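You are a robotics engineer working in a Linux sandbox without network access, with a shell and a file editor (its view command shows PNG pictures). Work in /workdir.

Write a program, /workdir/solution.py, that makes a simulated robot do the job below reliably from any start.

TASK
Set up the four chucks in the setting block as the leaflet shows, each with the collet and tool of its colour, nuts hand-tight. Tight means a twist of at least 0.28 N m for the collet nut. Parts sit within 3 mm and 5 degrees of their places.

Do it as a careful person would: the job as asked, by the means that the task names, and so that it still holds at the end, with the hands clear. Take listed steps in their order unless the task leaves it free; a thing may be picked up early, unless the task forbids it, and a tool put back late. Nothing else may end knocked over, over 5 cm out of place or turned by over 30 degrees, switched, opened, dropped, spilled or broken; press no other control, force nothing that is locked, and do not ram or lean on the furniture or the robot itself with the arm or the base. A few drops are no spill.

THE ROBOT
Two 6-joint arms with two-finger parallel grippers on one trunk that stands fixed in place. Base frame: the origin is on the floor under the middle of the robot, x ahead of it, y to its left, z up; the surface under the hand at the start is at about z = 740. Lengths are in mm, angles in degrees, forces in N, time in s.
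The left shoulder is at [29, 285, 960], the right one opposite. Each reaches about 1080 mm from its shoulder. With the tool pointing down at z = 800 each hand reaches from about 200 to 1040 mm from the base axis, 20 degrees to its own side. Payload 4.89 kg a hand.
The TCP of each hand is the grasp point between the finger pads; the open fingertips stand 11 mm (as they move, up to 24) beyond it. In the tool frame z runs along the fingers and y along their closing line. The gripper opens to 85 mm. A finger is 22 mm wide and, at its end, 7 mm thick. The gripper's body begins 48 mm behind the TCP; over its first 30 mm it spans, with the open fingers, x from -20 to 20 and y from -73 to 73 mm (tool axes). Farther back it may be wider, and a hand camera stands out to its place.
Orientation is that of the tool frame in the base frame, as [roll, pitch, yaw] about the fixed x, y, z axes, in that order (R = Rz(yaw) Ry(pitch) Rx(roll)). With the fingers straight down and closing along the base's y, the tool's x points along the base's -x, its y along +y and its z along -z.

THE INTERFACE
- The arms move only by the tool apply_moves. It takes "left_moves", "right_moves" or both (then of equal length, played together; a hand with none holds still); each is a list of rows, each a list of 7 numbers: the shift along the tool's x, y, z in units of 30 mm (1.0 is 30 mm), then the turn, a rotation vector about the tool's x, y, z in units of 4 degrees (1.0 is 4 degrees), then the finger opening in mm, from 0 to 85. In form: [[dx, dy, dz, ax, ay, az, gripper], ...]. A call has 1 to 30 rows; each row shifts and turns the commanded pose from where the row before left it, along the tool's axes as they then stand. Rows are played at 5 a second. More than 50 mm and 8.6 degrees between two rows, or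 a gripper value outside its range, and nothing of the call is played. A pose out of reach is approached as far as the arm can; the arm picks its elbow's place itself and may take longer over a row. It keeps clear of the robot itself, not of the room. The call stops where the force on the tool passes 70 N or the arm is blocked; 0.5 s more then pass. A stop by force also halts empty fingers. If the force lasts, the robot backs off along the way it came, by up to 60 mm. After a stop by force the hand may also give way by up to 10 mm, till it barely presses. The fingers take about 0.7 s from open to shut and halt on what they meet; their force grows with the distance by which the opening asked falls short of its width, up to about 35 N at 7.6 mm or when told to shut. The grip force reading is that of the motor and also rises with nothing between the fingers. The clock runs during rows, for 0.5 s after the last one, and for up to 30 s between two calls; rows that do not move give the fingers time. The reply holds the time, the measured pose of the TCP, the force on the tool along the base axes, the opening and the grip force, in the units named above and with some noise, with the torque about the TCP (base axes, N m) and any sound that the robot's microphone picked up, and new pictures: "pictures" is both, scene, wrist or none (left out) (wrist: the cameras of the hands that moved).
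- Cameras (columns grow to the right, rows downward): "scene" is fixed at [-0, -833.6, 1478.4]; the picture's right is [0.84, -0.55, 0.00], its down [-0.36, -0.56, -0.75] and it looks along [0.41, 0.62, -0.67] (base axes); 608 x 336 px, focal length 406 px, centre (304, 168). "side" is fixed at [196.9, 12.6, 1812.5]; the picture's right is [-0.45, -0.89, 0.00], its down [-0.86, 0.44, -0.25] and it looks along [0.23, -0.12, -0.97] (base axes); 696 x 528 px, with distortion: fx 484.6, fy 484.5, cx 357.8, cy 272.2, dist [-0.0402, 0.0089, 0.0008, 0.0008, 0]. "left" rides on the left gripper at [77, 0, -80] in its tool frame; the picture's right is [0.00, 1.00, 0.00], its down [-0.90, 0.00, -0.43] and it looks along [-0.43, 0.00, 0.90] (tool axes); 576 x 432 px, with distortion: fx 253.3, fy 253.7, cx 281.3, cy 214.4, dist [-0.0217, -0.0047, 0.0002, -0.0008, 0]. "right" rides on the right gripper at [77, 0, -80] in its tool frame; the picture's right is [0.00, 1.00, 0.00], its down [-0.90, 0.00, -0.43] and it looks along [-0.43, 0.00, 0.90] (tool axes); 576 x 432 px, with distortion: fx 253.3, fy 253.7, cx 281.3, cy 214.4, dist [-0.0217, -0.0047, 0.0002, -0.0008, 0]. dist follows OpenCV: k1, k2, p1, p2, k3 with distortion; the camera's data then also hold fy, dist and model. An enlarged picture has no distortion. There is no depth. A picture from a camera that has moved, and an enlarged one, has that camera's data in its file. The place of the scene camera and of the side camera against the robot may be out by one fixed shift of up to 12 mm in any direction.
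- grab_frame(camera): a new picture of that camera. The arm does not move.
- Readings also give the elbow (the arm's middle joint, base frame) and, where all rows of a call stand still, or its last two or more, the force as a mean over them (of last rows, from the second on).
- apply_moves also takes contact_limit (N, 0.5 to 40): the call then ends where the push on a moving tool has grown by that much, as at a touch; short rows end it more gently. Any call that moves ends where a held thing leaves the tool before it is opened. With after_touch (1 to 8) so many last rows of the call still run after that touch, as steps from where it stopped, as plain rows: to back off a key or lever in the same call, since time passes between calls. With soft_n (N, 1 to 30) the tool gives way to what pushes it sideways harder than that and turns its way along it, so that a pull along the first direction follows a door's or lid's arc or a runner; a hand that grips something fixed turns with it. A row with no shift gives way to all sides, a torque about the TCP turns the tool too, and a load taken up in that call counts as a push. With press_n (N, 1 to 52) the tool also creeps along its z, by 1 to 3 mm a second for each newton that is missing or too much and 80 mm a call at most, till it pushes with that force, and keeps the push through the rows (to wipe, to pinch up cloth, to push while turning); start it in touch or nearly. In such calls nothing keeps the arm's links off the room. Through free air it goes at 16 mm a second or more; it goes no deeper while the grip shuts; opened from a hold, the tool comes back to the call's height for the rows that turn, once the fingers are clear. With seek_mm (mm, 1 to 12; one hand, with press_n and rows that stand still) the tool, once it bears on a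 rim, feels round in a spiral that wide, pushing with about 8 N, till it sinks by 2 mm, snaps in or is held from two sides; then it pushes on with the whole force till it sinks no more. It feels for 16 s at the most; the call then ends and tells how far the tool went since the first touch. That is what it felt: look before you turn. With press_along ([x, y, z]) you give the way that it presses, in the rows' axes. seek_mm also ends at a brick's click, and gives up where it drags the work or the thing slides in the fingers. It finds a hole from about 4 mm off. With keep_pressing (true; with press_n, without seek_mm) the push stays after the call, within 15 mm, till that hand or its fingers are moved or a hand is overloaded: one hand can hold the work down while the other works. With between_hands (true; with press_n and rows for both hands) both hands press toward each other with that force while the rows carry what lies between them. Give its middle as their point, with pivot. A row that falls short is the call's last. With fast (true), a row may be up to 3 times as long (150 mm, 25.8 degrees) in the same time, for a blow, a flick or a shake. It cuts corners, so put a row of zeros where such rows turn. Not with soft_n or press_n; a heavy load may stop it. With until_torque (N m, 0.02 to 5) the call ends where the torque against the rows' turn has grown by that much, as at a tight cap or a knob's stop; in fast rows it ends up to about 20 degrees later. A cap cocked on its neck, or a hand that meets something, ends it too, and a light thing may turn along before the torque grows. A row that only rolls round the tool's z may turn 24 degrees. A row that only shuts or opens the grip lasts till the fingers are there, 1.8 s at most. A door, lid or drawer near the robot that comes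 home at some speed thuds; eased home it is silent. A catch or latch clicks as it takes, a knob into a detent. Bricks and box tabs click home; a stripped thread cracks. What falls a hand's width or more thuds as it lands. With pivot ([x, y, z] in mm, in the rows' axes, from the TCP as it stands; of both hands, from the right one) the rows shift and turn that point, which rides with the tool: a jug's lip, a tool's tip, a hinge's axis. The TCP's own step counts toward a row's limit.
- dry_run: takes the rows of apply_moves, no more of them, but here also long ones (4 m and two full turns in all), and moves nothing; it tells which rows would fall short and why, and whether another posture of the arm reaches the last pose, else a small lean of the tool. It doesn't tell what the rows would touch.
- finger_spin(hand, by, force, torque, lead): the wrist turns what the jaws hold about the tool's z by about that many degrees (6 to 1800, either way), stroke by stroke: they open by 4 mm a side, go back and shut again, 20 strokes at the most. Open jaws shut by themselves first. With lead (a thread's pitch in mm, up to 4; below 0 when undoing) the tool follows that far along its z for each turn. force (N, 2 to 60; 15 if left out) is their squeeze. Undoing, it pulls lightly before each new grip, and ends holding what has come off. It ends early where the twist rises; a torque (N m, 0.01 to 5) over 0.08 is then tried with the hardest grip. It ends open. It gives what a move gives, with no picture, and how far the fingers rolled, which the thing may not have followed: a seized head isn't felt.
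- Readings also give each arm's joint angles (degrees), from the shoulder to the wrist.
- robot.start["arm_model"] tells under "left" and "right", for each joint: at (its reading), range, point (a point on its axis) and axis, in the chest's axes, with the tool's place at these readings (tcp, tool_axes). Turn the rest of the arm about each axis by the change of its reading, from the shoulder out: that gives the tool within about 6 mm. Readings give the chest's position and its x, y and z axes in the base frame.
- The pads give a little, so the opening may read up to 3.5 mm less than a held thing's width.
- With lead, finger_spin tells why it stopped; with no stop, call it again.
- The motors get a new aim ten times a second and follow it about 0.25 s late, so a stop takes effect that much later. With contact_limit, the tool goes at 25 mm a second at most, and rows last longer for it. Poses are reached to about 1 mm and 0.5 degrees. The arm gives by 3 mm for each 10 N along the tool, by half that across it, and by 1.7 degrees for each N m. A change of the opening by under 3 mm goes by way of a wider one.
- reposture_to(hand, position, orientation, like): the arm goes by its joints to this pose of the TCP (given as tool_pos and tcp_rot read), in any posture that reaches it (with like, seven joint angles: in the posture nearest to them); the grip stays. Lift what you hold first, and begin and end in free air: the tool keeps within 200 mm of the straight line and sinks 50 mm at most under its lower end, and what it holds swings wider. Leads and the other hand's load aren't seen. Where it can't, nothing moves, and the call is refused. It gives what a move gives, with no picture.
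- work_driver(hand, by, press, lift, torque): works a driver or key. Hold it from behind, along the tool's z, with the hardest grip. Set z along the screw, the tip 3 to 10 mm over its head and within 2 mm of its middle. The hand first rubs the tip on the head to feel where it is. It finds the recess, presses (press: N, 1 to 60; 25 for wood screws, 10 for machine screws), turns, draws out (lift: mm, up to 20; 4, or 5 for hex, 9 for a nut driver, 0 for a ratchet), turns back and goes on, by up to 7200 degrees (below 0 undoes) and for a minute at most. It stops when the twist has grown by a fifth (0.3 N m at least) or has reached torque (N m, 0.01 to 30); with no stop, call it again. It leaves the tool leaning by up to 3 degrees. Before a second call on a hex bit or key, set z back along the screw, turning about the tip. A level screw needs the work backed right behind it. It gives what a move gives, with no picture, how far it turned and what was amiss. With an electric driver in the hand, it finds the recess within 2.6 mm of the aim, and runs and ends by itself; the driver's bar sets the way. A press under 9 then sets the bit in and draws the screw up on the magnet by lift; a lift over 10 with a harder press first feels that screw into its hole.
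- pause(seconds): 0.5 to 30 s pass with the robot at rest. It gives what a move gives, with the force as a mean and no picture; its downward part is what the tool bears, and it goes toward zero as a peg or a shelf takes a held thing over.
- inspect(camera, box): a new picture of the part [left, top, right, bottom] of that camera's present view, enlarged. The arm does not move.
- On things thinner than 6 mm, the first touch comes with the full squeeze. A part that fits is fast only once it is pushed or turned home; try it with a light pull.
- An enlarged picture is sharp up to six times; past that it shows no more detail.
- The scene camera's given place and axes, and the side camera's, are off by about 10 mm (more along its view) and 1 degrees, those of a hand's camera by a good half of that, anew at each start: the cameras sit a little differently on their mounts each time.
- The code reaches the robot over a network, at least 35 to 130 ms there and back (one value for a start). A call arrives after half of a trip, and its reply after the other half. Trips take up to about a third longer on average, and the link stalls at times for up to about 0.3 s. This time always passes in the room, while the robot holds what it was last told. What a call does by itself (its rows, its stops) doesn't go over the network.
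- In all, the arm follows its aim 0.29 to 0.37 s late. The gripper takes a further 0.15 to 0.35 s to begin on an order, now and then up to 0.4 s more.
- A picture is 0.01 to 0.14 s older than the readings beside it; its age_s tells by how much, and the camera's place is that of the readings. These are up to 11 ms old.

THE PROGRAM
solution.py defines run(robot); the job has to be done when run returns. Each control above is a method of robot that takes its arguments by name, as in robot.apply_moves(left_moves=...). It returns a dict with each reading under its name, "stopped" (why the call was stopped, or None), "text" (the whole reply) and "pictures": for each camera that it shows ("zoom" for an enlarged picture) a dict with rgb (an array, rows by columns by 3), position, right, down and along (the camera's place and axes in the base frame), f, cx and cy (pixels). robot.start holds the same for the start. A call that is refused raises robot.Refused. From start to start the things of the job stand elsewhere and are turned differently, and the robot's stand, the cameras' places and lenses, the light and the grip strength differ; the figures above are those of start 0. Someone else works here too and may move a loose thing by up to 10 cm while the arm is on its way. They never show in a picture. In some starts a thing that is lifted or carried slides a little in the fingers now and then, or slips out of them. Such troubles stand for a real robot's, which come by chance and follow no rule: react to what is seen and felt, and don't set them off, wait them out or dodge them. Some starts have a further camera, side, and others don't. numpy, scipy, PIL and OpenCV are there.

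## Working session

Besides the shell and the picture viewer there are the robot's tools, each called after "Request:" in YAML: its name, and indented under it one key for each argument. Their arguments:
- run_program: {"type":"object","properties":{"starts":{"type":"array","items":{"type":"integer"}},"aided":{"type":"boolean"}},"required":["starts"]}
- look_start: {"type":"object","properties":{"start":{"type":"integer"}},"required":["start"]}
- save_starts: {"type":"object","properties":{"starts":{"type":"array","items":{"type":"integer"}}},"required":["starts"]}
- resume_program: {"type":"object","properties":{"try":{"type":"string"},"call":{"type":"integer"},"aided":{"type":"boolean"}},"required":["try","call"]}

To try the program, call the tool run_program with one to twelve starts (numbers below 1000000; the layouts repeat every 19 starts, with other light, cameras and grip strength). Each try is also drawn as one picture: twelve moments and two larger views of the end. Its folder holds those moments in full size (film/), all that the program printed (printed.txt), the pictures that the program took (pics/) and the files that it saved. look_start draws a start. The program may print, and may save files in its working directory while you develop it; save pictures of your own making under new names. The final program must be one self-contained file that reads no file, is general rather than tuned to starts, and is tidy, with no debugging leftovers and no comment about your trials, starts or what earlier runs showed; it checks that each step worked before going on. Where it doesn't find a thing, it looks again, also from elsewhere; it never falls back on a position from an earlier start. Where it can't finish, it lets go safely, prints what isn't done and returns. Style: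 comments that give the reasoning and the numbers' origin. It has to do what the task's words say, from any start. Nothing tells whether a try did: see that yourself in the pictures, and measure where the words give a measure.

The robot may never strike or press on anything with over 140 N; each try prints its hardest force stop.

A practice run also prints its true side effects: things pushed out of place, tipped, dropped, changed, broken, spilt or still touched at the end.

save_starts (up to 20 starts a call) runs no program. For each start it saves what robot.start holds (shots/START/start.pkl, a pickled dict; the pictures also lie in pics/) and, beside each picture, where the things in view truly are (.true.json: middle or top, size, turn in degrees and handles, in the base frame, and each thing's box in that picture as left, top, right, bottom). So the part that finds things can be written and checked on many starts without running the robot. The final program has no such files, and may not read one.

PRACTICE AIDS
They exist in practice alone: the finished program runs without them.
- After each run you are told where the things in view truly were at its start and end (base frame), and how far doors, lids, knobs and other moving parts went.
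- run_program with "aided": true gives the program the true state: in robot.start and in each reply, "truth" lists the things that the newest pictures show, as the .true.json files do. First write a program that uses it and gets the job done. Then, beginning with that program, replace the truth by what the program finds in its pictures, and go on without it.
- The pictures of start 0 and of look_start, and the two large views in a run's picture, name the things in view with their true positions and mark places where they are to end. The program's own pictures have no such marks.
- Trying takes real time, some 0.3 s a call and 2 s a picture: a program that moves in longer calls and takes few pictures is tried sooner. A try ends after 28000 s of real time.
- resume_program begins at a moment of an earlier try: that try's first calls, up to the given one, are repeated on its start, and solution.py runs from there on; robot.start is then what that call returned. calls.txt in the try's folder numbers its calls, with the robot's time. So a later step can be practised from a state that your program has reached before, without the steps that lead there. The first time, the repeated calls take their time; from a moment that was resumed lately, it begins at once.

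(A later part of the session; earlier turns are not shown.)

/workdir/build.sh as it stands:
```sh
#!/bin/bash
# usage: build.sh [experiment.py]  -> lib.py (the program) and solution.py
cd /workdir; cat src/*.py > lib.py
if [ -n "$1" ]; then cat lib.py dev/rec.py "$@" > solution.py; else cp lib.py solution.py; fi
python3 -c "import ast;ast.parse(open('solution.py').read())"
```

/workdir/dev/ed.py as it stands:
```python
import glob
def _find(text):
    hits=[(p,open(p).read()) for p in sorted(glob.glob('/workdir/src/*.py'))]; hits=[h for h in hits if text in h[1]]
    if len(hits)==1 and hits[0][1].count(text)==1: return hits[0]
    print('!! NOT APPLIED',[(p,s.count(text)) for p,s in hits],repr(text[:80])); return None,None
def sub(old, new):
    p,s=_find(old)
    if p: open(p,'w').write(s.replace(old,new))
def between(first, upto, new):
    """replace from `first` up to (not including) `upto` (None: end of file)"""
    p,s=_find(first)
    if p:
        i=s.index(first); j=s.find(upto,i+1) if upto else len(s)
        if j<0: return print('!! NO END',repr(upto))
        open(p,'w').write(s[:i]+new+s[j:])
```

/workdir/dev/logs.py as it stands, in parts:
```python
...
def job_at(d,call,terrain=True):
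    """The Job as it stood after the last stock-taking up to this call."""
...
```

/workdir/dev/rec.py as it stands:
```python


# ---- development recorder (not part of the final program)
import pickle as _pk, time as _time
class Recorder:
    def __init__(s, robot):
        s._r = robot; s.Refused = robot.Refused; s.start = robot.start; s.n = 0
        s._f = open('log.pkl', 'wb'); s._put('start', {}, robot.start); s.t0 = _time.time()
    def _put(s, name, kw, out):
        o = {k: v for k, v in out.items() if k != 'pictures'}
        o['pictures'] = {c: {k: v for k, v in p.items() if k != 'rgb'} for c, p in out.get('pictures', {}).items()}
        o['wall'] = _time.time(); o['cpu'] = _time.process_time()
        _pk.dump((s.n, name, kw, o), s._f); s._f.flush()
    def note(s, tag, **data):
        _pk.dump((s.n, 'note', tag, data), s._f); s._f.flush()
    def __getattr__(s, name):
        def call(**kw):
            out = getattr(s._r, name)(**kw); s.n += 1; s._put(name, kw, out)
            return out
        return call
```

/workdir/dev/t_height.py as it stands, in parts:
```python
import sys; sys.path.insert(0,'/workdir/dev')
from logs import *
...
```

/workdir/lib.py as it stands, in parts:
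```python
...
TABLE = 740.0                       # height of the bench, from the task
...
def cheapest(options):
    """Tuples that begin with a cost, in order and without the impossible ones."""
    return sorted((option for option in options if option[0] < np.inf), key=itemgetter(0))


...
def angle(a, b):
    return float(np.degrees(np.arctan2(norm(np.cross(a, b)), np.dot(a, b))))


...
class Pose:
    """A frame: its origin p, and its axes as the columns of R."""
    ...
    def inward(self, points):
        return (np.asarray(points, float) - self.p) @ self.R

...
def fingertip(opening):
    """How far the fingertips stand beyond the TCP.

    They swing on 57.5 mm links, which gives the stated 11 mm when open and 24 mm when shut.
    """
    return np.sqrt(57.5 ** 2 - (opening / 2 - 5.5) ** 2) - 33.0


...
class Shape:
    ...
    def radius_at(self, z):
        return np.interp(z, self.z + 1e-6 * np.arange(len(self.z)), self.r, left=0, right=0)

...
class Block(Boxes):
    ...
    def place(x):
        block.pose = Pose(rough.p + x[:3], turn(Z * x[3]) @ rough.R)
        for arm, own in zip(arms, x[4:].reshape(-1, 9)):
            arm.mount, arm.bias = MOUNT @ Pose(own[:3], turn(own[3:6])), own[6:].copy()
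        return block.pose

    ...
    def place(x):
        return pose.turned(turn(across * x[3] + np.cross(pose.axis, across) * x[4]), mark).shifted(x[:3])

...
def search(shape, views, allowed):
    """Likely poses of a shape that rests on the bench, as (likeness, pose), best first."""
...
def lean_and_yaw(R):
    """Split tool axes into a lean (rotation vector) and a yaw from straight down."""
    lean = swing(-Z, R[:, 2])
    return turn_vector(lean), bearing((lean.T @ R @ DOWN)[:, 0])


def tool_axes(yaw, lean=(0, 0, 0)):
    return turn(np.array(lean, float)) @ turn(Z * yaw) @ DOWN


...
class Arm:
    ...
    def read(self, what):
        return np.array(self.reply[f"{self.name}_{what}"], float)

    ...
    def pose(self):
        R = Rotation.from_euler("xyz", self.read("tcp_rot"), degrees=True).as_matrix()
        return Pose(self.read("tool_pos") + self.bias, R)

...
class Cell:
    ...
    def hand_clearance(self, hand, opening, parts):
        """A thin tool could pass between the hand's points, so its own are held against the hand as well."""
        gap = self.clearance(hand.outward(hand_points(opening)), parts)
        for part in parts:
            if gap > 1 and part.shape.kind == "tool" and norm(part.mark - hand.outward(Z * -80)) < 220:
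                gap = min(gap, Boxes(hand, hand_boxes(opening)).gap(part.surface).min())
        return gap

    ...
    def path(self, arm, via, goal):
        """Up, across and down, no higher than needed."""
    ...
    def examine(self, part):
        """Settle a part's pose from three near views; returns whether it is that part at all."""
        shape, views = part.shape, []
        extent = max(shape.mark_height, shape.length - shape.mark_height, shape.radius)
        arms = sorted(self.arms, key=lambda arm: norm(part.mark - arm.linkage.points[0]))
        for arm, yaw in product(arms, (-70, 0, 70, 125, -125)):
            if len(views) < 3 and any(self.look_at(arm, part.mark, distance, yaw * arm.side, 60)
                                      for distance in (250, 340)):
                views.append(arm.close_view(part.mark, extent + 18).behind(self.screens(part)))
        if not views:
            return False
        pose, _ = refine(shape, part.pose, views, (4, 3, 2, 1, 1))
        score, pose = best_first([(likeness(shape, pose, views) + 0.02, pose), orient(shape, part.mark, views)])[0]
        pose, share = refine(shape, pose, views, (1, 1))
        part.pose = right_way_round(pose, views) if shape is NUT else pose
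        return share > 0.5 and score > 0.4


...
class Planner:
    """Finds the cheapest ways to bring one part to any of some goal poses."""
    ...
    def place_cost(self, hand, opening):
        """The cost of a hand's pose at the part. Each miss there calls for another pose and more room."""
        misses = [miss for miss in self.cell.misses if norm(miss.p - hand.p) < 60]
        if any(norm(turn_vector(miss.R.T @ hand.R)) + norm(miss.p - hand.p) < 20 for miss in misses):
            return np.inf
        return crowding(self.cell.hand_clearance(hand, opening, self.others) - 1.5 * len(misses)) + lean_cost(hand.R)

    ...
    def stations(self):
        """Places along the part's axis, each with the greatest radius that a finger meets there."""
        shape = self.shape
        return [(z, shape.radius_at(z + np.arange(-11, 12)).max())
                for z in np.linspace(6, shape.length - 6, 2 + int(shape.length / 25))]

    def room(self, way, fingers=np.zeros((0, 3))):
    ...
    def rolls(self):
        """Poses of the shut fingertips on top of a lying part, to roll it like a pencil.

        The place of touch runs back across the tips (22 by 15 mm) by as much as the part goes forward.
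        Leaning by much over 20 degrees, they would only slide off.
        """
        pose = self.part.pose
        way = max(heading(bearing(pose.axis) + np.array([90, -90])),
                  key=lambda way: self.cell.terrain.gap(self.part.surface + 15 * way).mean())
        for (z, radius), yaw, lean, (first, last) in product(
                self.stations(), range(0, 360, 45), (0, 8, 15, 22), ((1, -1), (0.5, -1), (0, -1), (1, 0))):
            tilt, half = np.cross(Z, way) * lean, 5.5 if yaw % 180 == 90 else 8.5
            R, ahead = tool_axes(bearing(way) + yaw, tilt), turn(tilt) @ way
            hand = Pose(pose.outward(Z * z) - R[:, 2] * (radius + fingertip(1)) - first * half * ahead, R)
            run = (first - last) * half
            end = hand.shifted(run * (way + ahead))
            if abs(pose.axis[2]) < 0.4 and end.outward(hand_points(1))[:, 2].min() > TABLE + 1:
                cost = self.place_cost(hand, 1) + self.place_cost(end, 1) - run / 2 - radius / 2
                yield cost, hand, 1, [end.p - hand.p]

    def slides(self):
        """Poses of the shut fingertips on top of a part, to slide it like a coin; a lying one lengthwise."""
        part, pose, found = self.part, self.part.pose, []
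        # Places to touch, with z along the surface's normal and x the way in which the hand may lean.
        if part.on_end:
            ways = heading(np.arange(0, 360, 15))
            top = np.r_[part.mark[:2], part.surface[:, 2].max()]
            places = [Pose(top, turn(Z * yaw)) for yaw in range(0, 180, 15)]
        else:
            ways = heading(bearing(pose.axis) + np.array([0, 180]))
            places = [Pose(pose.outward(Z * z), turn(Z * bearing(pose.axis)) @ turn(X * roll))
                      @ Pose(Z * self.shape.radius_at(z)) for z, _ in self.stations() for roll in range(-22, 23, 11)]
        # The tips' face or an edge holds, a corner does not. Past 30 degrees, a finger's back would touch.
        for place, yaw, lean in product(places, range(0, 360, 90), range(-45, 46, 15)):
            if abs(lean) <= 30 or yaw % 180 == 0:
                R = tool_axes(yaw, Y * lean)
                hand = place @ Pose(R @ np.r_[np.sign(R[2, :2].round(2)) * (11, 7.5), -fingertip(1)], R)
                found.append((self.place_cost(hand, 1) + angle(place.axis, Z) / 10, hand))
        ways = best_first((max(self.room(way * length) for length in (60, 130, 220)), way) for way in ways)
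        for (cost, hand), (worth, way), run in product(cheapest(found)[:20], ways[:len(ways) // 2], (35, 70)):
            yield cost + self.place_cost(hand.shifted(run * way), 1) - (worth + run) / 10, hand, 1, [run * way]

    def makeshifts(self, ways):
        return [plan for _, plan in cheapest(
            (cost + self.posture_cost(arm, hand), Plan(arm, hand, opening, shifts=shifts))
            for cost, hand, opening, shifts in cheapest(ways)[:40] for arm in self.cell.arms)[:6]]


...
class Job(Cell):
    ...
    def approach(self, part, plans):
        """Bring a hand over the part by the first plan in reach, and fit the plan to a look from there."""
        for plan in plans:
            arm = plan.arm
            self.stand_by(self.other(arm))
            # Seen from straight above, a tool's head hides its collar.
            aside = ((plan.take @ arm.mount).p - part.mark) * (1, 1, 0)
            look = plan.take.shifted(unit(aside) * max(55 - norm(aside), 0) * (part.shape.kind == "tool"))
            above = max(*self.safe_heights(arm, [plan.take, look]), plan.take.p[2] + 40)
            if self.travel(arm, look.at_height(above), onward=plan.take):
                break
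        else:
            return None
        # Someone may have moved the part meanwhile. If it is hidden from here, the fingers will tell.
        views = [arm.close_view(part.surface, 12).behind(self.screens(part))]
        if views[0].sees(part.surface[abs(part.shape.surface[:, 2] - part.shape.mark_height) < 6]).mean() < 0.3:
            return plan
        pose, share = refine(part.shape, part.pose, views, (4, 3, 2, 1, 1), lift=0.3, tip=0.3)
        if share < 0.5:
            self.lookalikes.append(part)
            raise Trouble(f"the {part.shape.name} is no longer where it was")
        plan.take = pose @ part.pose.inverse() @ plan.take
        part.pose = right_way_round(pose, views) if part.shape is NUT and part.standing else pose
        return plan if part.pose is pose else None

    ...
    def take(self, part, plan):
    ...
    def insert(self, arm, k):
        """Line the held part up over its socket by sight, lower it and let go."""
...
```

View /workdir/v/p.png

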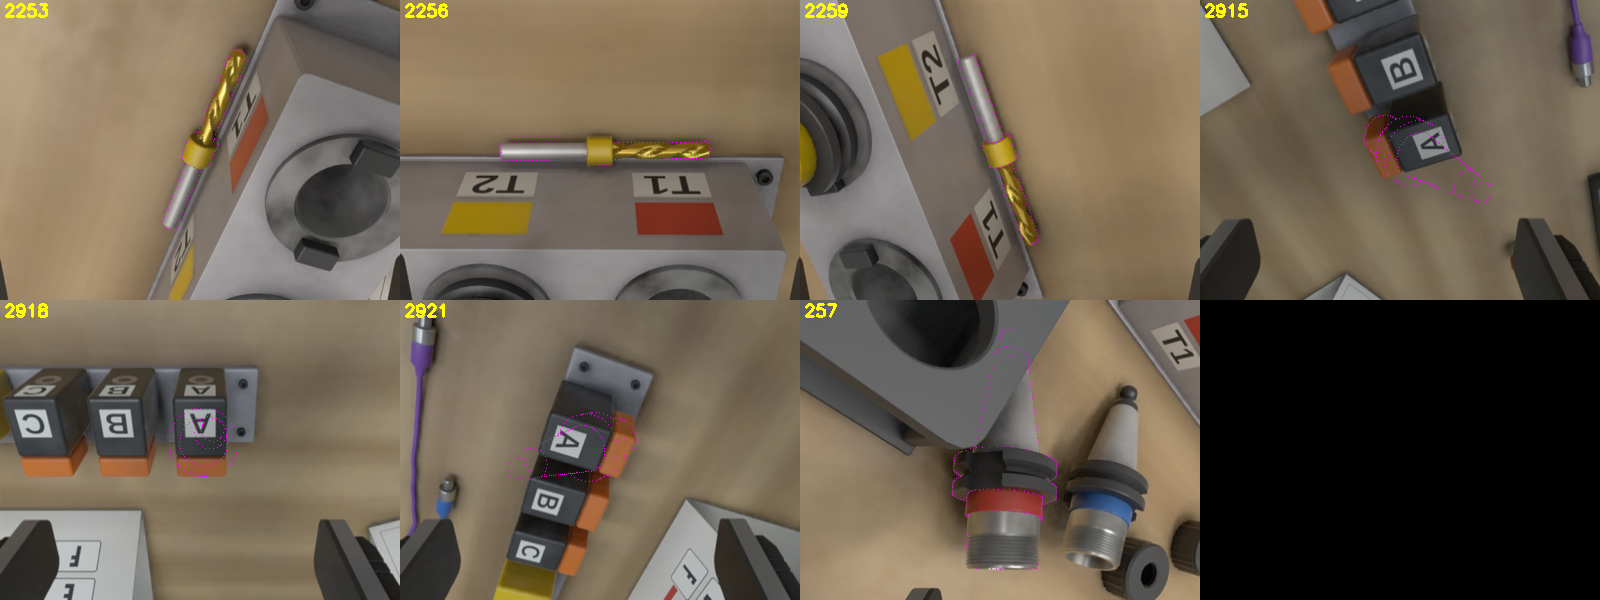

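```bash
cd /workdir && grep -B1 -h "no longer where" runs/01[3-9]*/out.txt runs/02*/out.txt | grep " fit " | sed -E 's/  +/ /g' | cut -c1-110; python3 - <<'E'
import glob,re,collections
import numpy as np
res=collections.defaultdict(list)
for f in sorted(glob.glob('runs/01[4-9]*/out.txt')+glob.glob('runs/02*/out.txt')):
    L=open(f).read().split('\n')
    for i,l in enumerate(L):
        if re.search(r'\d +take +<',l) and ' fit ' in L[i-1]:
            kind=[k for k in('chuck','collet','nut','tool') if k in l][0]
            res[kind].append(float(re.search(r'([\d.]+)\)\s*$',L[i-1])[1]))
for k,v in res.items(): print(k,len(v),np.sort(v)[:25])
E
cat > /tmp/e2.py <<'E'
import sys; sys.path.insert(0,'/workdir/dev')
from ed import *
sub('''        for (z, radius), yaw, lean, (first, last) in product(
                self.stations(), range(0, 360, 45), (0, 8, 15, 22), ((1, -1), (0.5, -1), (0, -1), (1, 0))):
''','''        spans = (1, -1), (0.5, -1), (0, -1), (1, 0), (-0.5, -1.15)      # from where to where on the tips
        for (z, radius), yaw, lean, (first, last) in product(self.stations(), range(0, 360, 45), (0, 8, 15, 22), spans):
''')
sub('''        return share > 0.5 and score > 0.4
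''','''        return share > 0.5 and score > 0.4 and part.bottom > TABLE - 6
''')
E
python3 /tmp/e2.py; ./build.sh; cat > /tmp/t2.py <<'E'
import sys,time; sys.path.insert(0,'/workdir/dev')
from logs import *
from lib import *
for call in (2259,2587,2749):
  r,j=job_at('022_start265',call)
  part=[p for p in j.loose if p.shape.name=='yellow tool'][0]
  print(call,j.block.pose.inward(part.mark))
  P=Planner(j,part,[])
  for name in('pinches','rolls','slides'):
    t=time.time(); w=cheapest(getattr(P,name)()); pl=P.makeshifts(w); print(' ',name,len(w),len(pl),'%.1fs'%(time.time()-t),[round(x[0],1) for x in w[:3]])
    for p in pl[:2]: print('    ',p.arm.name,j.block.pose.inward(p.take.p),lean_and_yaw(p.take.R),p.opening,p.shifts[-1],j.hand_clearance(p.take,p.opening,P.others))
E
python3 /tmp/t2.py
```

```text
 667 1067 fit blue tool ([ 237.1 -310.6 741.6] t0.1@89, 0.30)
 748 1164 fit blue tool ([ 237.6 -310.7 740.4] t0.1@88, 0.25)
 829 1268 fit blue tool ([ 237.2 -310.8 740.8] t0.1@47, 0.25)
 910 1376 fit blue tool ([ 237.5 -310.7 741.1] t0.1@80, 0.25)
 435 715 fit nut ([569.3 -14.4 740.3] t0.1@127, 0.00)
 321 463 fit blue collet ([ 337.3 -295.3 740.4] t0.2@155, 0.00)
 299 419 fit red collet ([ 288.8 -217.3 741.4] t0.1@84, 0.00)
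 510 738 fit blue collet ([ 403.2 -219.9 740.7] t0.1@-2, 0.00)
1614 1965 fit nut ([ 584.3 -101.3 861.4] t0.0@-71, 0.18)
 500 671 fit red collet ([ 317.4 -273. 741.2] t0.1@-98, 0.00)
 160 186 fit yellow tool ([ 390.1 -337.8 745.6] t90.0@60, 0.00)
 938 1230 fit blue collet ([ 264.8 -323. 740.9] t0.1@-100, 0.00)
 257 304 fit red chuck ([633. 127.1 744.4] t74.9@-158, 0.46)
3106 3794 fit yellow tool ([674.8 6.4 779.3] l46@-121 y129, 0.30)
3264 3987 fit yellow tool ([674.5 6.9 779.8] l46@-121 y129, 0.42)
1468 1795 fit nut ([ 365.9 -119.7 740. ] t0.1@-140, 0.00)
chuck 227 [0.62 0.64 0.66 0.67 0.67 0.67 0.68 0.69 0.69 0.69 0.69 0.69 0.69 0.69
 0.69 0.71 0.71 0.72 0.72 0.72 0.72 0.72 0.72 0.72 0.72]
collet 216 [0.71 0.72 0.74 0.78 0.79 0.82 0.87 0.88 0.88 0.89 0.92 0.92 0.92 0.93
 0.94 0.94 0.94 0.94 0.94 0.94 0.96 0.96 0.96 0.96 0.96]
nut 202 [0.59 0.6  0.69 0.69 0.69 0.7  0.73 0.74 0.74 0.74 0.76 0.77 0.77 0.77
 0.8  0.8  0.8  0.81 0.81 0.81 0.81 0.82 0.83 0.83 0.83]
tool 260 [0.65 0.65 0.7  0.7  0.7  0.7  0.7  0.72 0.73 0.74 0.75 0.75 0.75 0.75
 0.75 0.75 0.75 0.75 0.75 0.75 0.75 0.75 0.76 0.76 0.76]
2259 [-41.64  84.79 -65.43]
  pinches 0 0 0.6s []
  rolls 18 6 2.0s [np.float64(-0.1), np.float64(0.1), np.float64(0.2)]
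     left [-57.46  96.58 -38.03] (array([  0.26, -22.  ,   0.  ]), 0.6743488124137401) 1 [-10.65  -0.13  -2.07] 4.05732953306584
     right [-57.46  96.58 -38.03] (array([  0.26, -22.  ,   0.  ]), 0.6743488124137401) 1 [-10.65  -0.13  -2.07] 4.05732953306584
  slides 0 0 0.8s []
2587 [-41.23  84.5  -65.41]
  pinches 0 0 0.6s []
  rolls 15 6 2.1s [np.float64(0.2), np.float64(0.5), np.float64(1.1)]
     left [-57.31  95.93 -38.02] (array([  0.76, -21.99,   0.  ]), 1.975142916540704) 1 [-10.64  -0.37  -2.07] 3.742108336442101
     right [-57.31  95.93 -38.02] (array([  0.76, -21.99,   0.  ]), 1.975142916540704) 1 [-10.64  -0.37  -2.07] 3.742108336442101
  slides 0 0 0.8s []
2749 [-41.85  84.65 -65.37]
  pinches 0 0 0.6s []
  rolls 18 6 2.1s [np.float64(-0.4), np.float64(-0.1), np.float64(-0.0)]
     left [-57.67  96.44 -37.9 ] (array([  0.27, -22.  ,   0.  ]), 0.6947643802922983) 1 [-10.65  -0.13  -2.07] 4.264906015127806
     right [-57.67  96.44 -37.9 ] (array([  0.27, -22.  ,   0.  ]), 0.6947643802922983) 1 [-10.65  -0.13  -2.07] 4.264906015127806
  slides 0 0 0.8s []
```

```bash
cd /workdir && cat > /tmp/e3.py <<'E'
import sys; sys.path.insert(0,'/workdir/dev')
from ed import *
sub('''        if share < 0.5:
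            self.lookalikes.append(part)''','''        if share < 0.4:
            self.lookalikes.append(part)''')
sub('''                for z in np.linspace(6, shape.length - 6, 2 + int(shape.length / 25))]
''','''                for z in (shape.mark_height, *np.linspace(6, shape.length - 6, 2 + int(shape.length / 25)))]
''')
sub('''self.place_cost(end, 1) - run / 2 - radius / 2
''','''self.place_cost(end, 1) - (run + self.shape.radius_at(z)) / 2
''')
sub('''        for place, yaw, lean in product(places, range(0, 360, 90), range(-45, 46, 15)):
            if abs(lean) <= 30 or yaw % 180 == 0:
                R = tool_axes(yaw, Y * lean)
                hand = place @ Pose(R @ np.r_[np.sign(R[2, :2].round(2)) * (11, 7.5), -fingertip(1)], R)
                found.append((self.place_cost(hand, 1) + angle(place.axis, Z) / 10, hand))
''','''        for place, yaw, lean, off in product(places, range(0, 360, 90), range(-45, 46, 15), (0, 0.6, -0.6)):
            if abs(lean) <= 30 or yaw % 180 == 0:
                R = tool_axes(yaw, Y * lean)
                edge = np.sign(R[2, :2].round(2))
                hand = place @ Pose(R @ np.r_[np.where(edge, edge, off) * (11, 7.5), -fingertip(1)], R)
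                found.append((self.place_cost(hand, 1) + angle(place.axis, Z) / 10 + 5 * abs(off), hand))
''')
E
python3 /tmp/e3.py; ./build.sh; python3 /tmp/t2.py; awk 'length>120' lib.py; cat dev/t_cover.py
```

```text
2259 [-41.64  84.79 -65.43]
  pinches 0 0 0.7s []
  rolls 20 6 2.3s [np.float64(0.0), np.float64(0.1), np.float64(0.9)]
     left [-57.3   84.58 -38.02] (array([  0.26, -22.  ,   0.  ]), 0.6743488124137401) 1 [-10.65  -0.13  -2.07] 3.896742362846105
     right [-57.3   84.58 -38.02] (array([  0.26, -22.  ,   0.  ]), 0.6743488124137401) 1 [-10.65  -0.13  -2.07] 3.896742362846105
  slides 20 6 2.8s [np.float64(-3.1), np.float64(-2.8), np.float64(-2.7)]
     left [-59.46  83.45 -38.89] (array([  0.26, -22.  ,   0.  ]), 0.6743488124137692) 1 [-0.82 70.    0.  ] 6.060708852388721
     right [-59.46  83.45 -38.89] (array([  0.26, -22.  ,   0.  ]), 0.6743488124137692) 1 [-0.82 70.    0.  ] 6.060708852388721
2587 [-41.23  84.5  -65.41]
  pinches 0 0 0.7s []
  rolls 17 6 2.5s [np.float64(0.8), np.float64(1.1), np.float64(1.7)]
     left [-56.88  83.93 -37.99] (array([  0.76, -21.99,   0.  ]), 1.975142916540704) 1 [-10.64  -0.37  -2.07] 3.3091737736280677
     right [-56.88  83.93 -37.99] (array([  0.76, -21.99,   0.  ]), 1.975142916540704) 1 [-10.64  -0.37  -2.07] 3.3091737736280677
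  slides 18 6 2.9s [np.float64(-3.1), np.float64(-2.9), np.float64(0.6)]
     right [-59.51  84.8  -37.84] (array([ 16.1 , -20.94,   0.  ]), 4.906975871555207) 1 [-2.41 69.96  0.  ] 5.709390743376204
     right [-59.31  79.2  -37.83] (array([ 16.1 , -20.94,   0.  ]), 4.906975871555207) 1 [-2.41 69.96  0.  ] 5.50735461406294
2749 [-41.85  84.65 -65.37]
  pinches 0 0 0.8s []
  rolls 20 6 2.7s [np.float64(-0.2), np.float64(-0.1), np.float64(0.6)]
     left [-57.5   84.44 -37.96] (array([  0.27, -22.  ,   0.  ]), 0.6947643802922983) 1 [-10.65  -0.13  -2.07] 4.100045247176446
     right [-57.5   84.44 -37.96] (array([  0.27, -22.  ,   0.  ]), 0.6947643802922983) 1 [-10.65  -0.13  -2.07] 4.100045247176446
  slides 20 6 3.1s [np.float64(-3.6), np.float64(-3.3), np.float64(-3.2)]
     left [-59.67  83.31 -38.86] (array([  0.27, -22.  ,   0.  ]), 0.6947643802923376) 1 [-0.85 69.99  0.  ] 6.263610150632076
     right [-59.67  83.31 -38.86] (array([  0.27, -22.  ,   0.  ]), 0.6947643802923376) 1 [-0.85 69.99  0.  ] 6.263610150632076
"""Random resting poses of a part near fixtures: which way (if any) the program would get at it."""
import sys;sys.path.insert(0,'dev')
from logs import *
from lib import *
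import time,collections
cv2.setNumThreads(1)
f=lambda x:'l%.0f@%.0f'%(angle(x.axis,-Z),bearing(-x.axis))
class Got(Exception): pass
def ap(j,part,plans):
    if plans:
        p=plans[0]; raise Got('%s%s'%('' if part is j.target else 'other-','regrip%.0f'%j.tilt if p.grip else 'drag' if p.opening>1 else 'slide' if round(norm(p.shifts[0]),2) in (35,70) else 'roll'))
Job.approach=ap
_pi=Planner.__init__
def pi(s,cell,part,goals,**k):
    _pi(s,cell,part,goals,**k)
    if goals: cell.tilt=angle(goals[0].axis,Z)
Planner.__init__=pi
rng=np.random.default_rng(int(sys.argv[1])); N=int(sys.argv[2])
for d in sys.argv[3:]:
    d=d[5:]; rr=Run('/workdir/runs/'+d); r,j=job_at(d,rr.tagged('state')[0][0]); L0=list(j.loose); b=j.block.pose
    for i in range(N):
        step=rng.integers(4); k=rng.integers(4); j.loose=list(L0); j.stacks=[[] for _ in range(4)]; home=None
        for s,shapes in enumerate((CHUCKS,COLLETS,[NUT]*4,TOOLS)):
            for kk in range(4):
                c=[p for p in j.loose if p.shape is shapes[kk]]
                if s<step or (s==step and (kk==k or rng.random()<.5)):
                    if c: j.loose.remove(c[0])
                    if (s,kk)==(step,k): sh=shapes[k]; home=c[0].mark if c else None
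                    else: j.stacks[kk].append(Part(shapes[kk],j.seat(kk,shapes[kk]).shifted(-3*Z*(s==2))))
        if home is None: continue
        for _ in range(200):
            u=rng.random(); xy=home*(1-u)+j.block.socket(k)*u+rng.normal(0,35,3)
            tilt=rng.choice(list(sh.lying)*2+[0,180]*int(sh.length<60)); az=rng.uniform(0,360)
            part=Part(sh,sh.resting(xy,tilt,az))
            ok=lambda p:j.clearance(p.surface+Z*4.5,j.loose)>.3 and p.surface[:,0].min()>j.terrain.front+10
            if ok(part): break
        way=heading(az+rng.choice([90,-90]))*2
        for _ in range(rng.integers(40)):
            q=Part(sh,part.pose.shifted(way))
            if not ok(q):
                qs=[Part(sh,q.pose.turned(turn(Z*a),q.mark)) for a in (4,-4)]; qs=[q for q in qs if ok(q)]
                if not qs: break
                q=qs[0]
            part=q
        j.loose.append(part); j.target=part; j.misses=[]; j.surveys=1; t=time.time()
        m='direct'
        if not Planner(j,part,j.seat_goals(k,sh)).plans():
            try: j.make_room(part,j.seat_goals(k,sh))
            except Got as e: m=str(e)
            except Trouble as e: m='NONE'
        print(d[9:],i,sh.kind,m,sh.colour,k,'t%d@%.0f'%(tilt,bearing(part.pose.axis)),b.inward(part.mark)[:2].round(),'gap %.0f'%j.terrain.gap(part.surface).min(),'%.0fs'%(time.time()-t),flush=True)
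```

```bash
cd /workdir && ./build.sh && cp lib.py bak/lib_023.py && cmp lib.py solution.py && grep -n "open(\|pickle\|truth" solution.py
```

```text
(no output)
```

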